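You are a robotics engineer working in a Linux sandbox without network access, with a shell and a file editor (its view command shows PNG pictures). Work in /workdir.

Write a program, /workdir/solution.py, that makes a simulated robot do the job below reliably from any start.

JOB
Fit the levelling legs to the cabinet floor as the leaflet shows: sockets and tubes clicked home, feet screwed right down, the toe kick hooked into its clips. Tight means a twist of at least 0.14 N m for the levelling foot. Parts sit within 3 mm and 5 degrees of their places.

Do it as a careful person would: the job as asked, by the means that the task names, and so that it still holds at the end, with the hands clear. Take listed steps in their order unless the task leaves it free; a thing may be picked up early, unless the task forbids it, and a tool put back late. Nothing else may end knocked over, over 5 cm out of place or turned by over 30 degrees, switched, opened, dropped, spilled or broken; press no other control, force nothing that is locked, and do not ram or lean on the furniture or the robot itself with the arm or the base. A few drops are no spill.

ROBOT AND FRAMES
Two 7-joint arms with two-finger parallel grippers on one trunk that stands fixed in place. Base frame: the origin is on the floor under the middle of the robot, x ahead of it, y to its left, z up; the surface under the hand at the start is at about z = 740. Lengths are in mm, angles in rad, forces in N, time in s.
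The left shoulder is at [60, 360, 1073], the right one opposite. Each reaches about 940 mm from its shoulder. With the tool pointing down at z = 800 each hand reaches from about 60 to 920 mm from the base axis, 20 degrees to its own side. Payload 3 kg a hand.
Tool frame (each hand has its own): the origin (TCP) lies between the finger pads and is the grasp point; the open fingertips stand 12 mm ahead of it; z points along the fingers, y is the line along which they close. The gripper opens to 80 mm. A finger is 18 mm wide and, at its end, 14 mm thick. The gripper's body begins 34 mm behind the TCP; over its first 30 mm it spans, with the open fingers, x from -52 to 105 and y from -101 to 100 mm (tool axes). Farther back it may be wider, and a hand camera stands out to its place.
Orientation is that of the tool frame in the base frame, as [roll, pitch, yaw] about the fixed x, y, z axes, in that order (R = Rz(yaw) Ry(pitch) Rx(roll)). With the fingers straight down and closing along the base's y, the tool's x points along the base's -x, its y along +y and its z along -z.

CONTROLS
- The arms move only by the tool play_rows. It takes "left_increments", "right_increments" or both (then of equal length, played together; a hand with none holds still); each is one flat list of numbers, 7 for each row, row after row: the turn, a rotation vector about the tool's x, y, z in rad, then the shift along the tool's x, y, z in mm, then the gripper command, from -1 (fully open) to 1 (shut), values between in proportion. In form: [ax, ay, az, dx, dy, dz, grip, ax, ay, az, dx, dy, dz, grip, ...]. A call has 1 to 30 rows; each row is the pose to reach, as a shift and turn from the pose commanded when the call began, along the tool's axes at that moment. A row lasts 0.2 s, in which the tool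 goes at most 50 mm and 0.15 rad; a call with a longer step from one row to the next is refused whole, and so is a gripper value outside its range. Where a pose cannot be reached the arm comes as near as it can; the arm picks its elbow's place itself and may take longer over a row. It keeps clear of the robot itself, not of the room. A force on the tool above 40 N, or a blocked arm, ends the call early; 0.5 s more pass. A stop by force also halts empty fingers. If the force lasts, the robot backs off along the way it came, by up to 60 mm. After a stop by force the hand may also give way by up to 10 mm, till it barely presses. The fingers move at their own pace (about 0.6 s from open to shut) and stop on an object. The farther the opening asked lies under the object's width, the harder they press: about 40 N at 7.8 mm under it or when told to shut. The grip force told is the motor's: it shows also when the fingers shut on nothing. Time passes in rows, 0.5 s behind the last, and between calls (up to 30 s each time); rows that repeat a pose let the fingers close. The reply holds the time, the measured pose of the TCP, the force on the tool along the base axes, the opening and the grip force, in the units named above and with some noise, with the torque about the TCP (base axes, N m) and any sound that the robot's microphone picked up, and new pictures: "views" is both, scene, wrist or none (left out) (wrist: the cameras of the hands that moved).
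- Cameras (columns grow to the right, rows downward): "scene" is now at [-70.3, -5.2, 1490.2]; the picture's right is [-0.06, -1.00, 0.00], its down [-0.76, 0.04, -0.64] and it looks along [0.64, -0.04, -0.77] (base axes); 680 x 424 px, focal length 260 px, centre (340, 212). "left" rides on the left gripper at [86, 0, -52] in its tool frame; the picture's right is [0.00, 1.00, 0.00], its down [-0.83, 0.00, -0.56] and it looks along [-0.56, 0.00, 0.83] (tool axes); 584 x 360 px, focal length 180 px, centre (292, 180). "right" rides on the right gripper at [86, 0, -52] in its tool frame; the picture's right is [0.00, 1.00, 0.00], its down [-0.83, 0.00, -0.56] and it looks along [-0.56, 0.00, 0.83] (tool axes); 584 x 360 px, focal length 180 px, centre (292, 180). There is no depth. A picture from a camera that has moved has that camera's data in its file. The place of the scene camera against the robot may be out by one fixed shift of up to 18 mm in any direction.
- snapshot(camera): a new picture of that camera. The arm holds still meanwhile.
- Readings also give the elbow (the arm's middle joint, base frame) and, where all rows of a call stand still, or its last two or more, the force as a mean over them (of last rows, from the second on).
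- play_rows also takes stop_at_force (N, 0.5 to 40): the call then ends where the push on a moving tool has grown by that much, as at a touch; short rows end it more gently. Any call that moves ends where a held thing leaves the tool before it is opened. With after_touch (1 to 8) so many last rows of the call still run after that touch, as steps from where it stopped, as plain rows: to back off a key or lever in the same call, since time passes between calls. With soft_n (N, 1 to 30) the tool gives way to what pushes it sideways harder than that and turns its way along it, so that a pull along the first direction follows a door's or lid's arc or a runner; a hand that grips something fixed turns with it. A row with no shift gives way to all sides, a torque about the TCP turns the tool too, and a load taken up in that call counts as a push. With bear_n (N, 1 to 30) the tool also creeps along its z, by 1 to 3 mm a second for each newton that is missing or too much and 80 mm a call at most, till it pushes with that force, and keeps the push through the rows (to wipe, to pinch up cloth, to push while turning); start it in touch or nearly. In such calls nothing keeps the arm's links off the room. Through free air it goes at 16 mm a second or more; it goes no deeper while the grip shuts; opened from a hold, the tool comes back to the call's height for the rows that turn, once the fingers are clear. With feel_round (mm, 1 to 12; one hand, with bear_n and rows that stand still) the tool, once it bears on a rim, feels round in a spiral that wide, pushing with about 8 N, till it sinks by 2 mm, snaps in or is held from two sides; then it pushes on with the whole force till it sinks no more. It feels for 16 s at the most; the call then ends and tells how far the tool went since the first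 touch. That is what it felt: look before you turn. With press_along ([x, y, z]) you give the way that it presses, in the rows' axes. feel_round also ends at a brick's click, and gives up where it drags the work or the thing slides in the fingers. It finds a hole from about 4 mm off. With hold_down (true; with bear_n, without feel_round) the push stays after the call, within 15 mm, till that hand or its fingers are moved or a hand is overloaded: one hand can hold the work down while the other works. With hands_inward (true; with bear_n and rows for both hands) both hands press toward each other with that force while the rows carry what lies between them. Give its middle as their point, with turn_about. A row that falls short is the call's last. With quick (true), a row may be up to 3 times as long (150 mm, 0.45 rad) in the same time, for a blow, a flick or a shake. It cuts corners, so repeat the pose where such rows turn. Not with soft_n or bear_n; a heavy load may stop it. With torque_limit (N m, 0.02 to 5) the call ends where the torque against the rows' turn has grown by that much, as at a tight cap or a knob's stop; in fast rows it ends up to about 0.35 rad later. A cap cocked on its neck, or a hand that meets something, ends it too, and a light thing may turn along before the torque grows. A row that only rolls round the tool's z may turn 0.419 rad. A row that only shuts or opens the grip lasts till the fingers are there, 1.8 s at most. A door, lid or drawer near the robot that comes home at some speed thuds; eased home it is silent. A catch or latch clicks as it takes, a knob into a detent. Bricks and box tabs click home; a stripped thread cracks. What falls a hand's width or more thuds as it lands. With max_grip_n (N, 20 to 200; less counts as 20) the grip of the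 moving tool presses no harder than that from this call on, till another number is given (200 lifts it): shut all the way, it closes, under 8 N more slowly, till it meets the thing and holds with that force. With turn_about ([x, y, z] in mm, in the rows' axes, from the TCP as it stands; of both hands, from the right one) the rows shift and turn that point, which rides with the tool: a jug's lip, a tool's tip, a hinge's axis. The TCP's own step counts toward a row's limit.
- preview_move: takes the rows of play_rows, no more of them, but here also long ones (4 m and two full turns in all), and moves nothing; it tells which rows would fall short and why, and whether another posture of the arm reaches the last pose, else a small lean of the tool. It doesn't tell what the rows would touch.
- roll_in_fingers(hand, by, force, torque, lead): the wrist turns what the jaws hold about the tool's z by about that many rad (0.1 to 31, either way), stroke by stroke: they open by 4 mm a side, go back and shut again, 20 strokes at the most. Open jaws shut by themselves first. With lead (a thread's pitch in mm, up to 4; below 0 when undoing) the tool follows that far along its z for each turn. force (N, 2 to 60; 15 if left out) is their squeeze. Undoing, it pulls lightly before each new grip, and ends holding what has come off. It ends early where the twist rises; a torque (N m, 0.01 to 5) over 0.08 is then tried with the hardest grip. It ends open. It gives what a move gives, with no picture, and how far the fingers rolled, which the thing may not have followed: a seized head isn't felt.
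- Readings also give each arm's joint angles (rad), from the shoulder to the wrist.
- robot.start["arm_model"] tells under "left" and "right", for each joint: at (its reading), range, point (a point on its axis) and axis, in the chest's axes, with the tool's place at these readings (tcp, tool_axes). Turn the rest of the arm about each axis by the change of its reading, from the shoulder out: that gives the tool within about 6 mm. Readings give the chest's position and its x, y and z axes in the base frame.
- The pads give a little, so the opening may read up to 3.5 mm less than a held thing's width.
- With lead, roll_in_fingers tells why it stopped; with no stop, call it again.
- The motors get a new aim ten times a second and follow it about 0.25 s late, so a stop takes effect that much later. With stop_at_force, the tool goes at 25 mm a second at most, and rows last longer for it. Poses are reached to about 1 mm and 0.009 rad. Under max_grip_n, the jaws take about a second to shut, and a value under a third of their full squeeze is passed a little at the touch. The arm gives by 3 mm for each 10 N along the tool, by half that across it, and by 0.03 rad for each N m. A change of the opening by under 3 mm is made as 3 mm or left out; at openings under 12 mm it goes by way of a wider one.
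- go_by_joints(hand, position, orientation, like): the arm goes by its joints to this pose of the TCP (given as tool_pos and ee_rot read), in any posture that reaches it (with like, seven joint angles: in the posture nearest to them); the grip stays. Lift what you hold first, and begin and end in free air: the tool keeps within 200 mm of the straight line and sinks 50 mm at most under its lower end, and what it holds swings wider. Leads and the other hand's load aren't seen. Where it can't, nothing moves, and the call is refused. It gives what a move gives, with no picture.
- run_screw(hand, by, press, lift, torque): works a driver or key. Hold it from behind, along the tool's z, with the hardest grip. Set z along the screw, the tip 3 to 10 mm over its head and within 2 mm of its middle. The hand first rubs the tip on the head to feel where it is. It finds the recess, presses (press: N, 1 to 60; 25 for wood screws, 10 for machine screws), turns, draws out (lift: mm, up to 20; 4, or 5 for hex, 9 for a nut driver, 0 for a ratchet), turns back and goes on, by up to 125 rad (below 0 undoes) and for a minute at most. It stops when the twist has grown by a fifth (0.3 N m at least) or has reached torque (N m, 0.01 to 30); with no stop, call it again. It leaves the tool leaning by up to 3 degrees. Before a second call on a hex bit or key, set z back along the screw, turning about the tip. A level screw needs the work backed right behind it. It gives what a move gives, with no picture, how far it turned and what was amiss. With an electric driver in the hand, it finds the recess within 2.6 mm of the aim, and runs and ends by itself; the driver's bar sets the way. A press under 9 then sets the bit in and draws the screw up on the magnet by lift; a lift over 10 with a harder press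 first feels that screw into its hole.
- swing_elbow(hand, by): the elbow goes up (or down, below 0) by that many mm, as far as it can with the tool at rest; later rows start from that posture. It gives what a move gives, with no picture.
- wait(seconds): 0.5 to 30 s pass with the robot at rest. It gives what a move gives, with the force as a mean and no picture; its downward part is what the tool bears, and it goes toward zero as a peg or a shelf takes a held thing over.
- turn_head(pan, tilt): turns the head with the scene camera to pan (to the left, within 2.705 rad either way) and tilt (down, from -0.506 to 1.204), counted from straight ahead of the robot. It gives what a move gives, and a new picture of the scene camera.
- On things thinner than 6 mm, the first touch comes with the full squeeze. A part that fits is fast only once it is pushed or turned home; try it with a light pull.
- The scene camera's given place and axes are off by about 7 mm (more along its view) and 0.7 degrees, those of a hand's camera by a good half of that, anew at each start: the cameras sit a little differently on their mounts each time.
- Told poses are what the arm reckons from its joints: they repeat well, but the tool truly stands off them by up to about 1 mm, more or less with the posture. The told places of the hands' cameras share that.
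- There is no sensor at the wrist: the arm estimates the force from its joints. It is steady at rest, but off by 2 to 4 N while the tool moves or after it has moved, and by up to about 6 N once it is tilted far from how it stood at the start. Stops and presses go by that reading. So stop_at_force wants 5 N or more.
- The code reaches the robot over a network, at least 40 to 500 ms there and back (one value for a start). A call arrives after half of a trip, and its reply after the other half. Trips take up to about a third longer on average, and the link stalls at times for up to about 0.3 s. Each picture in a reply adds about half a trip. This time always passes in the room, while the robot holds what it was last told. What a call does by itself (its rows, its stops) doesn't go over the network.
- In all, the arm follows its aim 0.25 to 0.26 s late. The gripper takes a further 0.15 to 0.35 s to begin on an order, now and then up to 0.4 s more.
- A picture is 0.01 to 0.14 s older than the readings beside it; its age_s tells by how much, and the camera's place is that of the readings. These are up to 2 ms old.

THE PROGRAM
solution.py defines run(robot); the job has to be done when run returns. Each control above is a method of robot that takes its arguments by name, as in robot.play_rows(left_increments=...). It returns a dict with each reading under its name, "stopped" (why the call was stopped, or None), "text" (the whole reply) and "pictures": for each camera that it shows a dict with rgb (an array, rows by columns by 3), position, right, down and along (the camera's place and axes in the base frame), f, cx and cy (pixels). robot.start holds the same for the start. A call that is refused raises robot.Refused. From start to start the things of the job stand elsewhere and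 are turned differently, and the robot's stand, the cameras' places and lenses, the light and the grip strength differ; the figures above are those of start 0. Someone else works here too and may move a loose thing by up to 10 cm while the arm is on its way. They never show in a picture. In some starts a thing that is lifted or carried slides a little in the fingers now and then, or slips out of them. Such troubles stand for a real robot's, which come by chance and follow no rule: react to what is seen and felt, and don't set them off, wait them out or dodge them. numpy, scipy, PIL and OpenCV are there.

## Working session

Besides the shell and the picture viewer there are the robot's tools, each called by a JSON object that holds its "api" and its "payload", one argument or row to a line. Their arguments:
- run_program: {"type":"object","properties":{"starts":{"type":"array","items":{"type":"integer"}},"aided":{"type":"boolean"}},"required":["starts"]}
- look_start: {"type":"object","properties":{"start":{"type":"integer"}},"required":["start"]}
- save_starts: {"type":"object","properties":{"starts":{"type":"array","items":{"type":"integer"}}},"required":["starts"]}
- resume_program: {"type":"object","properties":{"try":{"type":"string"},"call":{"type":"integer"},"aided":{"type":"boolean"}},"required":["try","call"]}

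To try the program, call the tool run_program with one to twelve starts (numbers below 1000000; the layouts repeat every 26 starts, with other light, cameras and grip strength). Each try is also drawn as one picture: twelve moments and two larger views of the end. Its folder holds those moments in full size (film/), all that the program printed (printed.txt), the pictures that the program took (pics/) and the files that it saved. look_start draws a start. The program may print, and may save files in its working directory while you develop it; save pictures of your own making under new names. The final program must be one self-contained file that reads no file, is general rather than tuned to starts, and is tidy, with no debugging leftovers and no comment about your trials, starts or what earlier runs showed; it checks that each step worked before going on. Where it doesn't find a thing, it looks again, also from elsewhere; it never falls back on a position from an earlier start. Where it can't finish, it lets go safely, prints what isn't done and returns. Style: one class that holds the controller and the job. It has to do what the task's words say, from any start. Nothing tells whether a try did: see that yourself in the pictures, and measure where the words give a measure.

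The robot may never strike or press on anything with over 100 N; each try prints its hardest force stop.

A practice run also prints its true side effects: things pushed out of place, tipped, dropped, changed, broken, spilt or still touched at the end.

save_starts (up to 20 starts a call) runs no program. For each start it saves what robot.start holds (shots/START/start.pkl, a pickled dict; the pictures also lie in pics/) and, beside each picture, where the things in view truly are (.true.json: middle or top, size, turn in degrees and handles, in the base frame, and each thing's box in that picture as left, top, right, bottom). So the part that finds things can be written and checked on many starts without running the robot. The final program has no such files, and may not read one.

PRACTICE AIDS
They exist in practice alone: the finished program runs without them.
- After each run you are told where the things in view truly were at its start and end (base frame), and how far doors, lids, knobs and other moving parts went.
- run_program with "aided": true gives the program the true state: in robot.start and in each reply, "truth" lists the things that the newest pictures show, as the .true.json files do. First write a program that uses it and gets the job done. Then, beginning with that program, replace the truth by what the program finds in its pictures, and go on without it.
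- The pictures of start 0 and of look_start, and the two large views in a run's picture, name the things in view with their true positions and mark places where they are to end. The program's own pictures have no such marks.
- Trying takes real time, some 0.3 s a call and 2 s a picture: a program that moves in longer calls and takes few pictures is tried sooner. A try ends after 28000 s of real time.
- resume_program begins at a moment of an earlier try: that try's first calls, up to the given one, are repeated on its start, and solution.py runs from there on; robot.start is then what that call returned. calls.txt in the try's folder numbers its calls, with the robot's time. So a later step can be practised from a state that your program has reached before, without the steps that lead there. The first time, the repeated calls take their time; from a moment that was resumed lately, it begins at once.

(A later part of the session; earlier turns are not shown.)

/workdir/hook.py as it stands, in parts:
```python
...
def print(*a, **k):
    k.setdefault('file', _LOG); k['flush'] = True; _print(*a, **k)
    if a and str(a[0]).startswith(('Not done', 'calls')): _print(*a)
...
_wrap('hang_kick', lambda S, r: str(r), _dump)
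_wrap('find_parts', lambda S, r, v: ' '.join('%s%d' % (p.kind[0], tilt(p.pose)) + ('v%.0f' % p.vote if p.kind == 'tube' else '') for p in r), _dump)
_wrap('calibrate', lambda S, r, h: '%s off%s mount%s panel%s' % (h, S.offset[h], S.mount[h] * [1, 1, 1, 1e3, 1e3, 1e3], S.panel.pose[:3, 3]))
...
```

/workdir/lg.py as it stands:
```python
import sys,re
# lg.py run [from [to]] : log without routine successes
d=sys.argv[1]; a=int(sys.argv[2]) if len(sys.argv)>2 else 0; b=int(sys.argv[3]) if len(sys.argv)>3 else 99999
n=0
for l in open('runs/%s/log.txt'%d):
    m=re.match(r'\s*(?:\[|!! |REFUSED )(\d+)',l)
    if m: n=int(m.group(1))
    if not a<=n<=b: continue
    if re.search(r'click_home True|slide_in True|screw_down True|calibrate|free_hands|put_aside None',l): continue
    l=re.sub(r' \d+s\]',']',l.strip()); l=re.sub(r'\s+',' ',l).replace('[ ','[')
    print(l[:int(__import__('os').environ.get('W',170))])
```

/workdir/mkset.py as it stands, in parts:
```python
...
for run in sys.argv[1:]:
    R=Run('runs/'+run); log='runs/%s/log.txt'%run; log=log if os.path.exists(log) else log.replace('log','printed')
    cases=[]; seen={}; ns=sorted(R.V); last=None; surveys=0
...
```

{"api": "run_program", "payload": {
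  "starts": [15,16,17,18,19,20,21,22,23,24,3,4],
  "aided": true
}}

```text
start 15: the program ran to its end; ended at 1569 s after 634 calls; force stops 0; side effects: none; picture: runs/018_start15/film.png
truly, at the start (base frame, mm): toe kick clip middle [452.0, -297.0, 749.0], turned -79.0 degrees; toe kick clip middle [493.0, -418.0, 749.0], turned 47.0 degrees; toe kick board middle [615.0, -480.0, 791.0], turned 0.0 degrees; leg socket middle [641.0, 284.0, 766.0], turned -90.0 degrees; leg tube middle [500.0, 178.0, 755.0], turned -4.0 degrees; levelling foot middle [592.0, -409.0, 760.0], turned 103.0 degrees; leg socket middle [641.0, 196.0, 766.0], turned -90.0 degrees; leg tube middle [489.0, 271.0, 755.0], turned -162.0 degrees; levelling foot middle [807.0, -359.0, 760.0], turned -86.0 degrees; leg socket middle [764.0, 333.0, 761.0], turned -63.0 degrees; leg tube middle [577.0, 213.0, 755.0], turned -95.0 degrees; levelling foot middle [817.0, -172.0, 760.0], turned -111.0 degrees; leg socket middle [785.0, 191.0, 761.0], turned -78.0 degrees; leg tube middle [525.0, 365.0, 755.0], turned -9.0 degrees; levelling foot middle [552.0, -304.0, 760.0], turned 6.0 degrees; cabinet floor panel middle [610.0, -60.0, 749.0], turned -90.0 degrees
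truly, at the end (base frame, mm): toe kick clip middle [558.0, -159.0, 795.0], turned -89.0 degrees; toe kick clip middle [560.0, 41.0, 795.0], turned -90.0 degrees; toe kick board middle [527.0, -58.0, 804.0], turned -91.0 degrees; leg socket middle [700.0, 40.0, 766.0], turned -30.0 degrees; leg tube middle [700.0, 40.0, 800.0], turned -106.0 degrees; levelling foot middle [569.0, -159.0, 834.0], turned -136.0 degrees; leg socket middle [569.0, -159.0, 766.0], turned -90.0 degrees; leg tube middle [699.0, -160.0, 800.0], turned 103.0 degrees; levelling foot middle [700.0, 40.0, 834.0], turned -116.0 degrees; leg socket middle [570.0, 41.0, 766.0], turned 34.0 degrees; leg tube middle [569.0, -159.0, 800.0], turned 94.0 degrees; levelling foot middle [570.0, 41.0, 834.0], turned -138.0 degrees; leg socket middle [699.0, -160.0, 766.0], turned 148.0 degrees; leg tube middle [570.0, 41.0, 800.0], turned -103.0 degrees; levelling foot middle [699.0, -160.0, 834.0], turned -38.0 degrees
calls 634 rss 266 time 1569 cpu 46

start 16: the program ran to its end; ended at 2364 s after 1386 calls; force stops 3, the hardest at 59 N; side effects: none; picture: runs/018_start16/film.png
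truly, at the start (base frame, mm): toe kick clip middle [506.0, -260.0, 749.0], turned -99.0 degrees; toe kick clip middle [621.0, -328.0, 749.0], turned -30.0 degrees; toe kick board middle [665.0, -480.0, 791.0], turned 0.0 degrees; leg socket middle [691.0, 284.0, 766.0], turned -90.0 degrees; leg tube middle [562.0, 167.0, 755.0], turned -125.0 degrees; levelling foot middle [718.0, -549.0, 760.0], turned -44.0 degrees; leg socket middle [691.0, 196.0, 766.0], turned -90.0 degrees; leg tube middle [489.0, 215.0, 755.0], turned 114.0 degrees; levelling foot middle [852.0, -182.0, 760.0], turned -124.0 degrees; leg socket middle [773.0, 340.0, 761.0], turned -97.0 degrees; leg tube middle [652.0, 133.0, 755.0], turned -5.0 degrees; levelling foot middle [857.0, -39.0, 760.0], turned 129.0 degrees; leg socket middle [847.0, 187.0, 760.0], turned 12.0 degrees; leg tube middle [603.0, 264.0, 755.0], turned -5.0 degrees; levelling foot middle [512.0, -410.0, 760.0], turned 102.0 degrees; cabinet floor panel middle [660.0, -60.0, 749.0], turned -90.0 degrees
truly, at the end (base frame, mm): toe kick clip middle [506.0, -260.0, 749.0], turned -99.0 degrees; toe kick clip middle [621.0, -328.0, 749.0], turned -30.0 degrees; toe kick board middle [665.0, -480.0, 791.0], turned 0.0 degrees; leg socket middle [697.0, 58.0, 768.0], turned 113.0 degrees; leg tube middle [653.0, -175.0, 812.0], turned 69.0 degrees; levelling foot middle [718.0, -549.0, 760.0], turned -44.0 degrees; leg socket middle [653.0, -176.0, 777.0], turned 23.0 degrees; levelling foot middle [852.0, -182.0, 760.0], turned -124.0 degrees; leg socket middle [577.0, 9.0, 769.0], turned 10.0 degrees; leg tube middle [721.0, 150.0, 755.0], turned 90.0 degrees; levelling foot middle [857.0, -39.0, 760.0], turned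 129.0 degrees; leg socket middle [774.0, -126.0, 776.0], turned 102.0 degrees; leg tube middle [697.0, 60.0, 803.0], turned -150.0 degrees; levelling foot middle [512.0, -410.0, 760.0], turned 102.0 degrees
Not done: 1 of 4 tube parts are fitted, and none of the later steps
calls 1386 rss 396 time 2364 cpu 210

start 17: the program ran to its end; ended at 1857 s after 814 calls; force stops 0; side effects: none; picture: runs/018_start17/film.png
truly, at the start (base frame, mm): toe kick clip middle [552.0, -357.0, 749.0], turned -11.0 degrees; toe kick clip middle [573.0, -458.0, 749.0], turned -164.0 degrees; toe kick board middle [665.0, -530.0, 791.0], turned 0.0 degrees; leg socket middle [691.0, 234.0, 766.0], turned -90.0 degrees; leg tube middle [512.0, 99.0, 755.0], turned -65.0 degrees; levelling foot middle [846.0, -342.0, 760.0], turned -27.0 degrees; leg socket middle [691.0, 146.0, 766.0], turned -90.0 degrees; leg tube middle [553.0, 303.0, 755.0], turned -172.0 degrees; levelling foot middle [499.0, -469.0, 760.0], turned -2.0 degrees; leg socket middle [734.0, 321.0, 760.0], turned -92.0 degrees; leg tube middle [619.0, 149.0, 755.0], turned 78.0 degrees; levelling foot middle [635.0, -329.0, 760.0], turned -147.0 degrees; leg socket middle [779.0, 146.0, 766.0], turned -90.0 degrees; leg tube middle [526.0, 182.0, 755.0], turned 8.0 degrees; levelling foot middle [866.0, -108.0, 760.0], turned 59.0 degrees; cabinet floor panel middle [660.0, -110.0, 749.0], turned -90.0 degrees
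truly, at the end (base frame, mm): toe kick clip middle [609.0, -9.0, 795.0], turned -90.0 degrees; toe kick clip middle [609.0, -209.0, 795.0], turned -90.0 degrees; toe kick board middle [577.0, -108.0, 804.0], turned -90.0 degrees; leg socket middle [619.0, -209.0, 766.0], turned 1.0 degrees; leg tube middle [749.0, -209.0, 800.0], turned -149.0 degrees; levelling foot middle [619.0, -9.0, 834.0], turned -34.0 degrees; leg socket middle [749.0, -209.0, 766.0], turned -151.0 degrees; leg tube middle [619.0, -9.0, 800.0], turned -61.0 degrees; levelling foot middle [749.0, -209.0, 834.0], turned 102.0 degrees; leg socket middle [619.0, -9.0, 766.0], turned -59.0 degrees; leg tube middle [619.0, -209.0, 800.0], turned 48.0 degrees; levelling foot middle [619.0, -209.0, 834.0], turned -126.0 degrees; leg socket middle [749.0, -9.0, 766.0], turned -90.0 degrees; leg tube middle [749.0, -9.0, 800.0], turned 148.0 degrees; levelling foot middle [749.0, -9.0, 834.0], turned 44.0 degrees
calls 814 rss 324 time 1857 cpu 68

start 18: the program ran to its end; ended at 1484 s after 615 calls; force stops 0; side effects: none; picture: runs/018_start18/film.png
truly, at the start (base frame, mm): toe kick clip middle [614.0, -235.0, 749.0], turned 26.0 degrees; toe kick clip middle [520.0, -254.0, 749.0], turned -87.0 degrees; toe kick board middle [665.0, -430.0, 791.0], turned 0.0 degrees; leg socket middle [691.0, 334.0, 766.0], turned -90.0 degrees; leg tube middle [602.0, 323.0, 755.0], turned 149.0 degrees; levelling foot middle [908.0, -337.0, 760.0], turned 155.0 degrees; leg socket middle [691.0, 246.0, 766.0], turned -90.0 degrees; leg tube middle [486.0, 266.0, 755.0], turned -168.0 degrees; levelling foot middle [848.0, -46.0, 760.0], turned -18.0 degrees; leg socket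 middle [779.0, 334.0, 766.0], turned -90.0 degrees; leg tube middle [593.0, 218.0, 755.0], turned 164.0 degrees; levelling foot middle [841.0, -239.0, 760.0], turned 129.0 degrees; leg socket middle [785.0, 182.0, 761.0], turned -27.0 degrees; leg tube middle [769.0, 442.0, 755.0], turned -164.0 degrees; levelling foot middle [614.0, -357.0, 760.0], turned -128.0 degrees; cabinet floor panel middle [660.0, -10.0, 749.0], turned -90.0 degrees
truly, at the end (base frame, mm): toe kick clip middle [608.0, -109.0, 795.0], turned -89.0 degrees; toe kick clip middle [610.0, 90.0, 795.0], turned -90.0 degrees; toe kick board middle [576.0, -9.0, 804.0], turned -91.0 degrees; leg socket middle [619.0, -109.0, 766.0], turned 0.0 degrees; leg tube middle [749.0, -110.0, 800.0], turned -156.0 degrees; levelling foot middle [749.0, -110.0, 834.0], turned 155.0 degrees; leg socket middle [750.0, 90.0, 766.0], turned 0.0 degrees; leg tube middle [750.0, 90.0, 800.0], turned -165.0 degrees; levelling foot middle [750.0, 90.0, 834.0], turned 57.0 degrees; leg socket middle [620.0, 91.0, 766.0], turned -120.0 degrees; leg tube middle [619.0, -109.0, 800.0], turned -104.0 degrees; levelling foot middle [619.0, -109.0, 834.0], turned 129.0 degrees; leg socket middle [749.0, -110.0, 766.0], turned 132.0 degrees; leg tube middle [620.0, 91.0, 800.0], turned -95.0 degrees; levelling foot middle [620.0, 91.0, 834.0], turned 171.0 degrees
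calls 615 rss 269 time 1484 cpu 51

start 19: the program ran to its end; ended at 1492 s after 640 calls; force stops 1, the hardest at 40 N; side effects: none; picture: runs/018_start19/film.png
truly, at the start (base frame, mm): toe kick clip middle [473.0, -211.0, 749.0], turned 44.0 degrees; toe kick clip middle [480.0, -293.0, 749.0], turned -82.0 degrees; toe kick board middle [615.0, -430.0, 791.0], turned 0.0 degrees; leg socket middle [641.0, 334.0, 766.0], turned -90.0 degrees; leg tube middle [479.0, 194.0, 755.0], turned -22.0 degrees; levelling foot middle [928.0, -211.0, 760.0], turned -2.0 degrees; leg socket middle [634.0, 183.0, 761.0], turned -16.0 degrees; leg tube middle [492.0, 255.0, 755.0], turned -2.0 degrees; levelling foot middle [586.0, -324.0, 760.0], turned -88.0 degrees; leg socket middle [791.0, 321.0, 761.0], turned 61.0 degrees; leg tube middle [560.0, 305.0, 776.0], turned -101.0 degrees; levelling foot middle [812.0, -243.0, 760.0], turned -95.0 degrees; leg socket middle [760.0, 195.0, 761.0], turned -147.0 degrees; leg tube middle [466.0, 338.0, 755.0], turned -110.0 degrees; levelling foot middle [834.0, -382.0, 760.0], turned -130.0 degrees; cabinet floor panel middle [610.0, -10.0, 749.0], turned -90.0 degrees
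truly, at the end (base frame, mm): toe kick clip middle [559.0, 88.0, 795.0], turned -91.0 degrees; toe kick clip middle [559.0, -111.0, 795.0], turned -90.0 degrees; toe kick board middle [528.0, -12.0, 804.0], turned -90.0 degrees; leg socket middle [569.0, -112.0, 766.0], turned 15.0 degrees; leg tube middle [699.0, -112.0, 800.0], turned -60.0 degrees; levelling foot middle [699.0, 88.0, 834.0], turned 43.0 degrees; leg socket middle [699.0, -112.0, 766.0], turned 107.0 degrees; leg tube middle [569.0, 88.0, 800.0], turned -53.0 degrees; levelling foot middle [569.0, 88.0, 834.0], turned 93.0 degrees; leg socket middle [569.0, 88.0, 766.0], turned -162.0 degrees; leg tube middle [569.0, -112.0, 800.0], turned -158.0 degrees; levelling foot middle [699.0, -112.0, 834.0], turned -98.0 degrees; leg socket middle [699.0, 88.0, 766.0], turned -55.0 degrees; leg tube middle [699.0, 88.0, 800.0], turned 165.0 degrees; levelling foot middle [569.0, -112.0, 834.0], turned 147.0 degrees
calls 640 rss 307 time 1492 cpu 59

start 20: the program ran to its end; ended at 1696 s after 660 calls; force stops 0; side effects: none; picture: runs/018_start20/film.png
truly, at the start (base frame, mm): toe kick clip middle [506.0, -219.0, 749.0], turned 125.0 degrees; toe kick clip middle [591.0, -322.0, 749.0], turned -73.0 degrees; toe kick board middle [665.0, -430.0, 791.0], turned 0.0 degrees; leg socket middle [639.0, 445.0, 760.0], turned -164.0 degrees; leg tube middle [547.0, 181.0, 755.0], turned -10.0 degrees; levelling foot middle [605.0, -237.0, 760.0], turned -30.0 degrees; leg socket middle [691.0, 246.0, 766.0], turned -90.0 degrees; leg tube middle [520.0, 288.0, 755.0], turned -14.0 degrees; levelling foot middle [894.0, -363.0, 760.0], turned -64.0 degrees; leg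 socket middle [739.0, 430.0, 761.0], turned 31.0 degrees; leg tube middle [600.0, 239.0, 755.0], turned -121.0 degrees; levelling foot middle [856.0, 5.0, 760.0], turned -161.0 degrees; leg socket middle [779.0, 246.0, 766.0], turned -90.0 degrees; leg tube middle [594.0, 300.0, 755.0], turned -136.0 degrees; levelling foot middle [850.0, -147.0, 760.0], turned 119.0 degrees; cabinet floor panel middle [660.0, -10.0, 749.0], turned -90.0 degrees
truly, at the end (base frame, mm): toe kick clip middle [609.0, -110.0, 795.0], turned -90.0 degrees; toe kick clip middle [610.0, 90.0, 795.0], turned -90.0 degrees; toe kick board middle [577.0, -10.0, 804.0], turned -90.0 degrees; leg socket middle [619.0, -110.0, 766.0], turned 106.0 degrees; leg tube middle [751.0, 89.0, 800.0], turned 112.0 degrees; levelling foot middle [619.0, -110.0, 834.0], turned -166.0 degrees; leg socket middle [621.0, 90.0, 766.0], turned -151.0 degrees; leg tube middle [619.0, -110.0, 800.0], turned -121.0 degrees; levelling foot middle [749.0, -111.0, 834.0], turned -152.0 degrees; leg socket middle [749.0, -111.0, 766.0], turned -105.0 degrees; leg tube middle [749.0, -111.0, 800.0], turned 90.0 degrees; levelling foot middle [751.0, 89.0, 834.0], turned -139.0 degrees; leg socket middle [751.0, 89.0, 766.0], turned 0.0 degrees; leg tube middle [621.0, 90.0, 800.0], turned 28.0 degrees; levelling foot middle [621.0, 90.0, 834.0], turned 14.0 degrees
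calls 660 rss 309 time 1696 cpu 64

start 21: the program ran to its end; ended at 1345 s after 562 calls; force stops 0; side effects: none; picture: runs/018_start21/film.png
truly, at the start (base frame, mm): toe kick clip middle [471.0, -280.0, 749.0], turned -103.0 degrees; toe kick clip middle [557.0, -376.0, 749.0], turned 72.0 degrees; toe kick board middle [615.0, -480.0, 791.0], turned 0.0 degrees; leg socket middle [687.0, 351.0, 760.0], turned -145.0 degrees; leg tube middle [484.0, 135.0, 755.0], turned -20.0 degrees; levelling foot middle [786.0, -284.0, 760.0], turned 41.0 degrees; leg socket middle [641.0, 196.0, 766.0], turned -90.0 degrees; leg tube middle [496.0, 251.0, 755.0], turned -166.0 degrees; levelling foot middle [600.0, -564.0, 760.0], turned -56.0 degrees; leg socket middle [889.0, 203.0, 760.0], turned 44.0 degrees; leg tube middle [514.0, 192.0, 755.0], turned -23.0 degrees; levelling foot middle [801.0, -104.0, 760.0], turned 86.0 degrees; leg socket middle [788.0, 144.0, 761.0], turned -119.0 degrees; leg tube middle [578.0, 270.0, 755.0], turned -67.0 degrees; levelling foot middle [770.0, -401.0, 762.0], turned 10.0 degrees; cabinet floor panel middle [610.0, -60.0, 749.0], turned -90.0 degrees
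truly, at the end (base frame, mm): toe kick clip middle [559.0, -161.0, 795.0], turned -90.0 degrees; toe kick clip middle [560.0, 39.0, 795.0], turned -90.0 degrees; toe kick board middle [528.0, -60.0, 804.0], turned -90.0 degrees; leg socket middle [569.0, -161.0, 766.0], turned -71.0 degrees; leg tube middle [569.0, -161.0, 800.0], turned -146.0 degrees; levelling foot middle [700.0, 39.0, 834.0], turned 27.0 degrees; leg socket middle [700.0, 39.0, 766.0], turned -90.0 degrees; leg tube middle [570.0, 39.0, 800.0], turned 50.0 degrees; levelling foot middle [569.0, -161.0, 834.0], turned 20.0 degrees; leg socket middle [570.0, 39.0, 766.0], turned -165.0 degrees; leg tube middle [700.0, 39.0, 800.0], turned -58.0 degrees; levelling foot middle [699.0, -161.0, 834.0], turned 86.0 degrees; leg socket middle [699.0, -161.0, 766.0], turned 16.0 degrees; leg tube middle [699.0, -161.0, 800.0], turned -152.0 degrees; levelling foot middle [570.0, 39.0, 834.0], turned 131.0 degrees
calls 562 rss 289 time 1345 cpu 48

start 22: the program ran to its end; ended at 1639 s after 587 calls; force stops 0; side effects: none; picture: runs/018_start22/film.png
truly, at the start (base frame, mm): toe kick clip middle [524.0, -237.0, 749.0], turned 71.0 degrees; toe kick clip middle [439.0, -292.0, 749.0], turned 174.0 degrees; toe kick board middle [615.0, -430.0, 791.0], turned 0.0 degrees; leg socket middle [659.0, 396.0, 760.0], turned 163.0 degrees; leg tube middle [513.0, 218.0, 755.0], turned 168.0 degrees; levelling foot middle [808.0, -141.0, 760.0], turned 89.0 degrees; leg socket middle [641.0, 246.0, 766.0], turned -90.0 degrees; leg tube middle [460.0, 334.0, 755.0], turned -48.0 degrees; levelling foot middle [543.0, -348.0, 760.0], turned 0.0 degrees; leg socket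 middle [773.0, 394.0, 761.0], turned -122.0 degrees; leg tube middle [586.0, 250.0, 755.0], turned -88.0 degrees; levelling foot middle [729.0, -246.0, 763.0], turned -90.0 degrees; leg socket middle [873.0, 293.0, 760.0], turned -80.0 degrees; leg tube middle [552.0, 412.0, 755.0], turned 161.0 degrees; levelling foot middle [502.0, -531.0, 760.0], turned 64.0 degrees; cabinet floor panel middle [610.0, -10.0, 749.0], turned -90.0 degrees
truly, at the end (base frame, mm): toe kick clip middle [561.0, 91.0, 795.0], turned -91.0 degrees; toe kick clip middle [559.0, -110.0, 795.0], turned -91.0 degrees; toe kick board middle [529.0, -9.0, 804.0], turned -91.0 degrees; leg socket middle [569.0, -109.0, 766.0], turned -107.0 degrees; leg tube middle [569.0, -109.0, 800.0], turned 69.0 degrees; levelling foot middle [569.0, -109.0, 834.0], turned 57.0 degrees; leg socket middle [701.0, 89.0, 766.0], turned -91.0 degrees; leg tube middle [699.0, -111.0, 800.0], turned 149.0 degrees; levelling foot middle [699.0, -111.0, 834.0], turned 76.0 degrees; leg socket middle [571.0, 90.0, 766.0], turned 167.0 degrees; leg tube middle [701.0, 89.0, 800.0], turned -66.0 degrees; levelling foot middle [701.0, 89.0, 834.0], turned -104.0 degrees; leg socket middle [699.0, -111.0, 766.0], turned 118.0 degrees; leg tube middle [571.0, 90.0, 800.0], turned 145.0 degrees; levelling foot middle [571.0, 90.0, 834.0], turned -41.0 degrees
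calls 587 rss 318 time 1639 cpu 57

start 23: the program ran to its end; ended at 1764 s after 764 calls; force stops 0; side effects: none; picture: runs/018_start23/film.png
truly, at the start (base frame, mm): toe kick clip middle [466.0, -235.0, 749.0], turned 175.0 degrees; toe kick clip middle [475.0, -339.0, 749.0], turned -171.0 degrees; toe kick board middle [615.0, -430.0, 791.0], turned 0.0 degrees; leg socket middle [641.0, 334.0, 766.0], turned -90.0 degrees; leg tube middle [496.0, 206.0, 755.0], turned -55.0 degrees; levelling foot middle [792.0, -206.0, 760.0], turned 75.0 degrees; leg socket middle [641.0, 246.0, 766.0], turned -90.0 degrees; leg tube middle [532.0, 430.0, 755.0], turned 38.0 degrees; levelling foot middle [757.0, -511.0, 760.0], turned 128.0 degrees; leg socket middle [782.0, 398.0, 761.0], turned -5.0 degrees; leg tube middle [565.0, 256.0, 776.0], turned -77.0 degrees; levelling foot middle [562.0, -243.0, 760.0], turned -18.0 degrees; leg socket middle [830.0, 243.0, 760.0], turned 61.0 degrees; leg tube middle [513.0, 339.0, 755.0], turned 153.0 degrees; levelling foot middle [845.0, -297.0, 760.0], turned -98.0 degrees; cabinet floor panel middle [610.0, -10.0, 749.0], turned -90.0 degrees
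truly, at the end (base frame, mm): toe kick clip middle [558.0, -109.0, 795.0], turned -90.0 degrees; toe kick clip middle [559.0, 90.0, 795.0], turned -89.0 degrees; toe kick board middle [525.0, -10.0, 804.0], turned -90.0 degrees; leg socket middle [700.0, 90.0, 766.0], turned -90.0 degrees; leg tube middle [569.0, -109.0, 800.0], turned -179.0 degrees; levelling foot middle [699.0, -110.0, 834.0], turned -104.0 degrees; leg socket middle [570.0, 91.0, 766.0], turned -30.0 degrees; leg tube middle [699.0, -110.0, 800.0], turned 29.0 degrees; levelling foot middle [700.0, 90.0, 834.0], turned 55.0 degrees; leg socket middle [569.0, -109.0, 766.0], turned 109.0 degrees; leg tube middle [700.0, 90.0, 800.0], turned -48.0 degrees; levelling foot middle [569.0, -109.0, 834.0], turned 11.0 degrees; leg socket middle [699.0, -110.0, 766.0], turned 123.0 degrees; leg tube middle [570.0, 91.0, 800.0], turned -42.0 degrees; levelling foot middle [570.0, 91.0, 834.0], turned -145.0 degrees
calls 764 rss 316 time 1764 cpu 84

start 24: the program ran to its end; ended at 1852 s after 786 calls; force stops 0; side effects: none; picture: runs/018_start24/film.png
truly, at the start (base frame, mm): toe kick clip middle [562.0, -118.0, 749.0], turned 172.0 degrees; toe kick clip middle [500.0, -230.0, 749.0], turned 42.0 degrees; toe kick board middle [615.0, -330.0, 791.0], turned 0.0 degrees; leg socket middle [669.0, 494.0, 761.0], turned -152.0 degrees; leg tube middle [438.0, 348.0, 755.0], turned -95.0 degrees; levelling foot middle [641.0, -146.0, 763.0], turned -90.0 degrees; leg socket middle [686.0, 289.0, 761.0], turned -53.0 degrees; leg tube middle [521.0, 475.0, 755.0], turned -2.0 degrees; levelling foot middle [595.0, -234.0, 760.0], turned -62.0 degrees; leg socket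 middle [763.0, 506.0, 760.0], turned 115.0 degrees; leg tube middle [552.0, 309.0, 755.0], turned 178.0 degrees; levelling foot middle [819.0, 0.0, 760.0], turned 40.0 degrees; leg socket middle [791.0, 302.0, 761.0], turned 18.0 degrees; leg tube middle [565.0, 396.0, 755.0], turned 13.0 degrees; levelling foot middle [797.0, -248.0, 760.0], turned 52.0 degrees; cabinet floor panel middle [610.0, 90.0, 749.0], turned -90.0 degrees
truly, at the end (base frame, mm): toe kick clip middle [559.0, -10.0, 795.0], turned -90.0 degrees; toe kick clip middle [560.0, 191.0, 795.0], turned -90.0 degrees; toe kick board middle [528.0, 90.0, 804.0], turned -90.0 degrees; leg socket middle [699.0, -10.0, 766.0], turned -57.0 degrees; leg tube middle [569.0, -10.0, 800.0], turned 178.0 degrees; levelling foot middle [699.0, -10.0, 834.0], turned -102.0 degrees; leg socket middle [569.0, 190.0, 766.0], turned 16.0 degrees; leg tube middle [569.0, 190.0, 800.0], turned -170.0 degrees; levelling foot middle [569.0, 190.0, 834.0], turned -107.0 degrees; leg socket middle [699.0, 190.0, 766.0], turned -98.0 degrees; leg tube middle [699.0, 190.0, 800.0], turned -116.0 degrees; levelling foot middle [699.0, 190.0, 834.0], turned 138.0 degrees; leg socket middle [569.0, -10.0, 766.0], turned 165.0 degrees; leg tube middle [699.0, -10.0, 800.0], turned 27.0 degrees; levelling foot middle [569.0, -10.0, 834.0], turned 37.0 degrees
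calls 785 rss 306 time 1852 cpu 65

start 3: the program ran to its end; ended at 1615 s after 591 calls; force stops 0; side effects: none; picture: runs/018_start3/film.png
truly, at the start (base frame, mm): toe kick clip middle [470.0, -182.0, 749.0], turned 180.0 degrees; toe kick clip middle [582.0, -295.0, 749.0], turned 173.0 degrees; toe kick board middle [615.0, -380.0, 791.0], turned 0.0 degrees; leg socket middle [641.0, 384.0, 766.0], turned -90.0 degrees; leg tube middle [482.0, 273.0, 755.0], turned 49.0 degrees; levelling foot middle [463.0, -289.0, 760.0], turned -37.0 degrees; leg socket middle [679.0, 229.0, 761.0], turned 8.0 degrees; leg tube middle [477.0, 408.0, 755.0], turned 146.0 degrees; levelling foot middle [600.0, -484.0, 760.0], turned 86.0 degrees; leg socket middle [885.0, 360.0, 760.0], turned -79.0 degrees; leg tube middle [577.0, 300.0, 755.0], turned 65.0 degrees; levelling foot middle [587.0, -184.0, 760.0], turned 21.0 degrees; leg socket middle [788.0, 247.0, 761.0], turned -145.0 degrees; leg tube middle [623.0, 473.0, 755.0], turned 150.0 degrees; levelling foot middle [801.0, -305.0, 760.0], turned 161.0 degrees; cabinet floor panel middle [610.0, 40.0, 749.0], turned -90.0 degrees
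truly, at the end (base frame, mm): toe kick clip middle [558.0, -59.0, 795.0], turned -91.0 degrees; toe kick clip middle [559.0, 141.0, 795.0], turned -91.0 degrees; toe kick board middle [526.0, 41.0, 804.0], turned -91.0 degrees; leg socket middle [699.0, -59.0, 766.0], turned -30.0 degrees; leg tube middle [699.0, -59.0, 800.0], turned 150.0 degrees; levelling foot middle [699.0, -59.0, 834.0], turned 173.0 degrees; leg socket middle [569.0, -59.0, 766.0], turned 102.0 degrees; leg tube middle [569.0, 141.0, 800.0], turned -135.0 degrees; levelling foot middle [569.0, 141.0, 834.0], turned 27.0 degrees; leg socket middle [569.0, 141.0, 766.0], turned 55.0 degrees; leg tube middle [699.0, 141.0, 800.0], turned 9.0 degrees; levelling foot middle [699.0, 141.0, 834.0], turned -129.0 degrees; leg socket middle [699.0, 141.0, 766.0], turned 146.0 degrees; leg tube middle [569.0, -59.0, 800.0], turned 146.0 degrees; levelling foot middle [569.0, -59.0, 834.0], turned 147.0 degrees
calls 591 rss 271 time 1615 cpu 44

start 4: the program ran to its end; ended at 1635 s after 729 calls; force stops 0; side effects: none; picture: runs/018_start4/film.png
truly, at the start (base frame, mm): toe kick clip middle [524.0, -121.0, 749.0], turned -43.0 degrees; toe kick clip middle [446.0, -194.0, 749.0], turned -172.0 degrees; toe kick board middle [615.0, -330.0, 791.0], turned 0.0 degrees; leg socket middle [641.0, 434.0, 766.0], turned -90.0 degrees; leg tube middle [471.0, 360.0, 755.0], turned 72.0 degrees; levelling foot middle [569.0, -232.0, 760.0], turned 134.0 degrees; leg socket middle [588.0, 299.0, 761.0], turned 97.0 degrees; leg tube middle [489.0, 503.0, 755.0], turned 168.0 degrees; levelling foot middle [544.0, -420.0, 760.0], turned -170.0 degrees; leg socket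 middle [729.0, 434.0, 766.0], turned -90.0 degrees; leg tube middle [506.0, 280.0, 755.0], turned -17.0 degrees; levelling foot middle [788.0, -140.0, 760.0], turned -59.0 degrees; leg socket middle [734.0, 292.0, 761.0], turned 173.0 degrees; leg tube middle [556.0, 407.0, 755.0], turned -102.0 degrees; levelling foot middle [907.0, -129.0, 760.0], turned -134.0 degrees; cabinet floor panel middle [610.0, 90.0, 749.0], turned -90.0 degrees
truly, at the end (base frame, mm): toe kick clip middle [560.0, 190.0, 795.0], turned -90.0 degrees; toe kick clip middle [560.0, -10.0, 795.0], turned -90.0 degrees; toe kick board middle [528.0, 90.0, 804.0], turned -90.0 degrees; leg socket middle [700.0, -11.0, 766.0], turned -91.0 degrees; leg tube middle [570.0, -10.0, 800.0], turned -120.0 degrees; levelling foot middle [571.0, 190.0, 834.0], turned 1.0 degrees; leg socket middle [571.0, 190.0, 766.0], turned -73.0 degrees; leg tube middle [700.0, -11.0, 800.0], turned 148.0 degrees; levelling foot middle [700.0, -11.0, 834.0], turned 115.0 degrees; leg socket middle [570.0, -10.0, 766.0], turned -91.0 degrees; leg tube middle [701.0, 189.0, 800.0], turned 64.0 degrees; levelling foot middle [570.0, -10.0, 834.0], turned -59.0 degrees; leg socket middle [701.0, 189.0, 766.0], turned -101.0 degrees; leg tube middle [571.0, 190.0, 800.0], turned -31.0 degrees; levelling foot middle [701.0, 189.0, 834.0], turned -75.0 degrees
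calls 729 rss 310 time 1635 cpu 62
```

```bash
cd /workdir; sort -k2 -n tmp/mem.txt | tail -1; cat > an.py <<'E'
import sys,re,glob,os
# an.py batchprefix : anomalies only
for d in sorted(glob.glob('runs/%s*'%sys.argv[1]),key=lambda d:int(d.split('start')[1])):
    out=[]
    for l in open(d+'/log.txt'):
        bad=re.search(r'False|LOST|None|NONE|!!|REFUSED|ROUGH|Not done|Trace|find_parts|nudge',l) and not re.search(r'free_hands|put_aside None|hang_kick None|pick LOST|find_parts',l)
        m=re.search(r'skew_of (-?[\d.]+)',l)
        if m and abs(float(m.group(1)))>2.8: bad=True
        m=re.search(r'look_in_hand moved\[(.*?)\] ([\d.]+)deg',l)
        if m and (max(abs(float(x)) for x in m.group(1).split())>4 or float(m.group(2))>5): bad=True
        m=re.search(r'(?:confirm True|look_in_hand).*err\[(.*?)\] dt(-?\d+)',l)
        if m and (sum((float(x)+o)**2 for x,o in zip(m.group(1).split(),(0,0,1.5)))>25 or abs(int(m.group(2)))>6): bad=True
        if bad:
            l=re.sub(r' \d+s\]',']',l.strip()); out.append(re.sub(r'\s+',' ',l).replace('[ ','[')[:int(os.environ.get('W',140))])
    print('==',d[5:],'surveys',open(d+'/log.txt').read().count('find_parts')); N=int(os.environ.get('N',14))
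    for l in out[:N]: print('  ',l)
    if len(out)>N: print('   ...',len(out))
E
python3 an.py 018
```

```text
10:51:44 2668 7.19
== 018_start3 surveys 1
   [404] plan right ROUGH clip at[581. -305. 747.] t0 lean20 gap3 cost37 -> rest t0 lean19 at[499. 40.]
== 018_start4 surveys 3
   !! 79 127s play_rows l 5x[0. 0.2 -110.8 1. ] -> [729.9, 434.2, 813.0] F[-1.3, 0.0, 0.6] w0.0 ['stopped in row 1 (left hand): the held thing 
   [218] look_in_hand None w29.5
   [332] plan left ROUGH tube at[507. 278. 754.] t90 lean0 gap4 cost47 -> rest t89 lean0 at[721. 87.]
   [388] look_in_hand moved[0.1 -0.1 0.4] 0.2deg w28.9 err[1.4 -1.5 13.5] dt0
   [406] slide_in False h66.5 off[3.6 1.7]
   [409] look_in_hand moved[-1.3 -0.1 -0.1] 2.3deg w28.5 err[3.8 -0. 11.7] dt0
   [410] reach False
   [410] slide_in False h75.9 off[0.7 -0.6]
   [414] look_in_hand moved[-0.4 -0.1 -0.1] 0.5deg w28.5 err[5.3 -2.8 12.5] dt-5
   [415] reach False
   [416] set_down False
   [418] look_in_hand moved[-0.1 -0.1 -0. ] 0.1deg w28.5 err[5.2 -2.6 12.3] dt-5
   [419] reach False
   [420] set_down False
   ... 16
== 018_start15 surveys 1
   [338] plan left ROUGH tube at[579. 214. 754.] t90 lean0 gap4 cost47 -> rest t89 lean0 at[500. -58.]
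== 018_start16 surveys 26
   !! 126 232s play_rows l 5x[-20.3 0.4 -114.3 1. ] -> [847.5, 188.7, 910.1] F[-2.1, 1.4, 1.0] w8.3 ['heard: thud', 'stopped in row 5 (left han
   [126] set_down LOST
   [127] set_down LOST
   [127] put_aside LOST
   !! 230 414s play_rows r 5x[75.5 0.1 -89.1 1. ] -> [576.8, 267.4, 886.3] F[0.4, -0.9, -1.9] w0.0 ['stopped in row 5 (right hand): the held th
   [230] set_down LOST
   [300] look_in_hand moved[-0.9 0.1 -0.1] 1.5deg w28.1 err[1. 0.8 19.5] dt2
   [323] slide_in False h62.1 off[0.7 0.4]
   !! 324 615s play_rows l 4x[-1.4 -0.6 -97.5 1. ] -> [621.0, -158.0, 937.9] F[-1.1, 1.9, -0.3] w0.0 ['stopped in row 4 (left hand): the held t
   [426] confirm False tube t89 v0.0 err[314.5 -35.5 -4.5] dt-0
   [428] confirm True tube t89 v0.0 err[314.5 -35.6 -4.4] dt-0
   [430] confirm False tube t89 v0.0 err[314.5 -35.6 -4.4] dt-0
   [432] confirm True tube t89 v0.0 err[314.6 -35.5 -4.4] dt-0
   [440] confirm True tube t90 v0.8 err[-67.1 -8.3 -2.8] dt0
   ... 82
== 018_start17 surveys 3
   [62] look_in_hand None w39.4
   [64] look_in_hand None w39.4
   [259] look_in_hand moved[-0.7 0.1 -0. ] 1.1deg w28.5 err[1.7 -0.7 20. ] dt1
   [283] slide_in False h67.2 off[-0.5 3.9]
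   [286] look_in_hand moved[0.2 -0.1 0. ] 0.4deg w28.1 err[0. 1.4 17.9] dt-3
   [310] slide_in False h68.6 off[3. -0.6]
   [313] look_in_hand moved[0.2 0.1 -0.2] 0.5deg w28.1 err[2.9 -0.2 18.1] dt-4
   [314] reach False
   [315] set_down False
   [317] look_in_hand moved[-0.2 0. -0.6] 0.0deg w28.1 err[2.8 -0.4 18.6] dt-4
   [318] reach False
   [319] set_down False
   [323] put_aside LOST
   !! 412 782s play_rows r 4x[0.2 -0.5 -99.7 1. ] -> [596.7, -110.7, 941.1] F[-1.4, 0.0, 0.3] w0.0 ['heard: thud', 'stopped in row 4 (right han
   ... 15
== 018_start18 surveys 1
== 018_start19 surveys 3
   !! 88 154s play_rows l {'bear_n': 22} 8x[0. 0. 0. 1.] -> [702.4, 88.1, 775.9] F[-5.6, 1.4, 0.5] w41.4 ['heard: snap', 'stopped in row 3 (lef
   !! 152 283s go_by_joints r -> [582.3, 73.4, 914.7] F[-1.2, 0.6, -1.0] w0.0 ['heard: thud', 'stopped (right hand): the held thing left the to
   [152] travel False
   !! 442 803s play_rows r 4x[0. -0.1 -25. 1. ] -> [813.4, -244.2, 801.2] F[-0.7, -0.2, -0.7] w36.3 ['stopped in row 4 (right hand): the held t
   [443] set_down LOST
   [443] put_aside LOST
== 018_start20 surveys 2
   [116] confirm False socket t30 v0.0 err[-61.8 36.3 -1.2] dt1
   [352] plan right ROUGH tube at[547. 180. 754.] t89 lean0 gap4 cost47 -> rest t89 lean0 at[550. -12.]
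== 018_start21 surveys 1
   [279] plan left ROUGH tube at[497. 249. 754.] t89 lean29 gap5 cost32 -> rest t0 lean61 at[501. -64.]
   [295] look_in_hand None w28.8
== 018_start22 surveys 2
   [245] plan left ROUGH tube at[554. 412. 753.] t90 lean29 gap10 cost25 -> rest t0 lean61 at[501. -11.]
   [259] look_in_hand None w29.1
   [273] pick False
   [353] plan left ROUGH tube at[588. 250. 754.] t90 lean0 gap4 cost47 -> rest t89 lean0 at[501. -11.]
== 018_start23 surveys 5
   [98] confirm False socket t0 v0.0 err[-75. 34.9 -1.9] dt-28
   !! 187 331s go_by_joints l -> [898.7, 210.8, 909.8] F[-1.1, 0.2, -1.3] w0.0 ['heard: thud', 'stopped (left hand): the held thing left the to
   [187] travel False
   [540] reach False
   [541] set_down False
   [541] set_down LOST
   [541] put_aside LOST
== 018_start24 surveys 4
   !! 149 291s play_rows r 4x[-0.1 0. -25. 1. ] -> [631.7, 33.4, 817.1] F[1.6, 0.9, -2.2] w31.6 ['stopped in row 4 (right hand): the held thing
   [150] set_down LOST
   [150] put_aside LOST
   [247] look_in_hand moved[-2.4 -0.1 -0.5] 6.6deg w29.5 err[-1. 0.4 -0.8] dt5
   REFUSED 550 go_by_joints it found no way there; nothing moved
   !! 572 1316s play_rows r 4x[5.1 0.7 -98.8 1. ] -> [632.5, 88.8, 914.2] F[0.6, 0.1, -2.2] w37.6 ['stopped in row 4 (right hand): the held thi
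   [573] set_down LOST
   [573] put_aside LOST
   [669] undisturbed False
```

```bash
cd /workdir && W=170 python3 lg.py 018_start16 110 480 | grep -v "confirm"; awk '$1>=300 && $1<=326' runs/018_start16/trace.txt | cut -c1-200; grep -n "force on the tool\|blocked" runs/018_start16/trace.txt | grep -v "as was asked" | cut -c1-260
```

```text
[116] plan left socket at[848. 189. 759.] t0 lean10 gap12 cost22 -> rest t0 lean9 at[728. -59.]
!! 126 232s play_rows l 5x[-20.3 0.4 -114.3 1. ] -> [847.5, 188.7, 910.1] F[-2.1, 1.4, 1.0] w8.3 ['heard: thud', 'stopped in row 5 (left hand): the held thing left the to
[126] set_down LOST
[127] set_down LOST
[127] put_aside LOST
[158] find_parts f0 s29 t89v0 f1 c0 t90v0 t90v2 f0 t88v2 f0 c0
[158] plan left socket at[861. 176. 760.] t29 lean14 gap12 cost24 -> rest t0 lean30 at[772. -59.]
[173] look_in_hand moved[-0.9 -0. 0.1] 1.2deg w41.2 err[1.3 1.3 -0.2] dt-0
[180] plan right socket at[772. -59. 777.] t0 lean0 gap12 cost2 -> fit
[196] look_in_hand moved[0.7 0. 1. ] 2.5deg w40.9 err[0.6 -0.2 -0.1] dt1
[217] plan right tube at[605. 265. 754.] t89 lean39 gap10 cost26 -> rest t0 lean50 at[553. -58.]
!! 230 414s play_rows r 5x[75.5 0.1 -89.1 1. ] -> [576.8, 267.4, 886.3] F[0.4, -0.9, -1.9] w0.0 ['stopped in row 5 (right hand): the held thing left the tool; the command
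[230] set_down LOST
[262] find_parts t89v0 f0 f1 c0 t90v2 t89v2 c1 f0 t89v0 f0
[268] plan left tube at[561. 171. 754.] t90 lean30 gap5 cost30 -> rest t0 lean59 at[553. -58.]
[281] look_in_hand moved[-0.4 0. 0.1] 0.0deg w28.8 err[1.2 0.5 1. ] dt-1
[288] plan left tube at[553. -58. 793.] t0 lean0 gap12 cost3 -> fit
[300] look_in_hand moved[-0.9 0.1 -0.1] 1.5deg w28.1 err[1. 0.8 19.5] dt2
[323] slide_in False h62.1 off[0.7 0.4]
!! 324 615s play_rows l 4x[-1.4 -0.6 -97.5 1. ] -> [621.0, -158.0, 937.9] F[-1.1, 1.9, -0.3] w0.0 ['stopped in row 4 (left hand): the held thing left the tool; the comman
[356] find_parts f0 t89v0 f0 c0 t87v2 t89v2 c0 f0 f0
[386] find_parts f0 f0 c0 t89v0 t90v2 t89v2 f9 c0 f0
[417] find_parts f0 f8 t90v0 f0 t89v2 f0 c0 t89v2 c0 t89v0
[432] plan right tube at[654. 134. 752.] t89 lean29 gap4 cost32 -> rest t0 lean59 at[552. -59.]
[441] pick False
[446] plan right tube at[490. 216. 754.] t89 lean0 gap12 cost43 -> rest t89 lean0 at[552. -59.]
[462] look_in_hand moved[-0.1 0.1 -0.6] 1.1deg w28.8 err[-0.4 -1. -1.3] dt1
!! 469 845s play_rows r 3x[1. 0.1 -64.6 -0.1] -> [532.2, -70.1, 892.6] F[1.9, 1.2, -0.4] w45.9 ['heard: thud']
[469] plan left tube at[552. -59. 772.] t89 lean30 gap6 cost30 -> rest t0 lean59 at[552. -59.]
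[475] undisturbed False
[475] pick LOST
301 536s play_rows l {'stop_at_force': 12} 9x[ 0.4 -0.7 88.5  1. ] -> [621.5, -158.5, 851.4] F[-0.7, 1.2, -1.5] w28.1 
302 539s play_rows l {'bear_n': 8} 10x[0. 0. 0. 1.] -> [622.3, -158.9, 844.6] F[-2.2, 3.0, 7.4] w28.1 
303 542s play_rows l {'bear_n': 8} 10x[0. 0. 0. 1.] -> [622.4, -159.0, 844.6] F[-3.0, 3.5, 7.7] w28.1 
304 558s play_rows l {'bear_n': 10, 'feel_round': 4} 8x[0. 0. 0. 1.] -> [619.3, -157.3, 843.4] F[-1.8, 1.9, 7.6] w28.1 ['the left tool went since the first touch: [-3.2, 1.6, -1.2]']
305 561s play_rows l {'bear_n': 8} 10x[0. 0. 0. 1.] -> [619.4, -157.2, 843.4] F[-2.0, 1.7, 7.9] w28.1 
306 562s play_rows l  1x[ 0.1 -0.  -2.8  1. ] -> [619.4, -157.2, 843.6] F[-1.3, 0.7, 3.1] w28.1 
307 563s play_rows l  2x[ 0.2 -0.1 -7.6  1. ] -> [618.0, -156.8, 847.9] F[-1.3, -0.6, -2.0] w28.1 
308 565s play_rows l {'stop_at_force': 12} 1x[ 0.9 -1.7 -3.3  1. ] -> [617.6, -157.8, 851.8] F[-1.4, 2.7, -0.5] w28.1 
309 567s play_rows l {'bear_n': 8} 10x[0. 0. 0. 1.] -> [617.6, -158.4, 843.8] F[-0.3, 4.0, 7.3] w28.1 
310 570s play_rows l {'bear_n': 8} 10x[0. 0. 0. 1.] -> [617.6, -158.3, 843.8] F[-0.3, 3.9, 7.2] w28.1 
311 579s play_rows l {'bear_n': 10, 'feel_round': 4} 8x[0. 0. 0. 1.] -> [617.6, -159.5, 842.5] F[1.8, -0.1, -0.2] w28.1 ['the left tool went since the first touch: [0.1, -1.0, -1.4]', 'heard: snap', '
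312 582s play_rows l {'bear_n': 8} 10x[0. 0. 0. 1.] -> [618.5, -159.5, 842.5] F[2.1, 1.7, 7.0] w28.1 
313 583s play_rows l  1x[ 0.1 -0.  -2.5  1. ] -> [618.4, -159.5, 842.5] F[3.6, 0.5, 3.6] w28.1 
314 584s play_rows l  2x[ 0.2 -0.  -8.7  1. ] -> [618.1, -158.6, 842.8] F[5.4, -1.2, -10.2] w28.1 
315 585s play_rows l {'stop_at_force': 12} 2x[-6.9 -0.1 -8.4  1. ] -> [623.1, -158.9, 851.9] F[-4.0, 4.2, -9.7] w28.1 
316 586s play_rows l {'stop_at_force': 12} 1x[-2.2  0.3  0.8  1. ] -> [623.2, -158.9, 851.9] F[-7.7, 5.3, -7.4] w28.1 
317 587s play_rows l {'stop_at_force': 12} 1x[-2.1  0.4  0.8  1. ] -> [623.4, -158.9, 851.9] F[-13.6, 6.9, -4.7] w28.1 
318 589s play_rows l {'bear_n': 8} 10x[0. 0. 0. 1.] -> [623.3, -161.2, 842.5] F[-16.9, 5.9, 8.2] w28.1 
319 592s play_rows l {'bear_n': 8} 10x[0. 0. 0. 1.] -> [623.3, -161.2, 842.5] F[-16.8, 6.1, 8.0] w28.1 
320 609s play_rows l {'bear_n': 10, 'feel_round': 4} 8x[0. 0. 0. 1.] -> [622.1, -158.6, 842.3] F[-5.3, 7.4, 7.8] w28.1 ['the left tool went since the first touch: [-1.1, 2.5, -0.3]']
321 611s play_rows l {'bear_n': 8} 10x[0. 0. 0. 1.] -> [622.1, -158.6, 842.3] F[-5.1, 7.6, 7.7] w28.1 
322 612s play_rows l  1x[-0.  -0.  -2.8  1. ] -> [622.1, -158.5, 842.3] F[-3.2, 3.8, 2.3] w28.1 
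323 613s play_rows l  2x[-0.2 -0.  -8.9  1. ] -> [621.0, -158.0, 843.2] F[-1.7, 2.4, -8.7] w28.1 
324 615s play_rows l  4x[ -1.4  -0.6 -97.5   1. ] -> [621.0, -158.0, 937.9] F[-1.1, 1.9, -0.3] w0.0 ['stopped in row 4 (left hand): the held thing left the tool; the commanded pose is now the measured
325 617s play_rows l  5x[ 0.  0.  0. -1.] -> [621.1, -158.1, 938.3] F[-1.0, 2.3, 0.0] w79.7 
326 618s go_by_joints l   -> [601.2, -31.1, 922.4] F[-0.1, 1.2, 0.2] w79.7 
543:645 1142s go_by_joints r   -> [570.4, -112.0, 949.1] F[12.6, -24.6, 21.7] w31.6 ['stopped (right hand): the force on the tool passed its limit at 59 N (the readings are from after the stop); the commanded pose is now the measured one']
546:646 1145s go_by_joints r   -> [615.1, -83.3, 949.0] F[2.3, -2.3, -5.7] w27.2 ['stopped (right hand): the force on the tool passed its limit at 43 N (the readings are from after the stop); the commanded pose is now the measured one']
549:647 1147s go_by_joints r   -> [610.3, -103.8, 931.0] F[1.7, 2.7, 2.3] w0.0 ['heard: thud', 'stopped (right hand): the force on the tool passed its limit at 40 N (the readings are from after the stop); the commanded pose is now the measured one']
```

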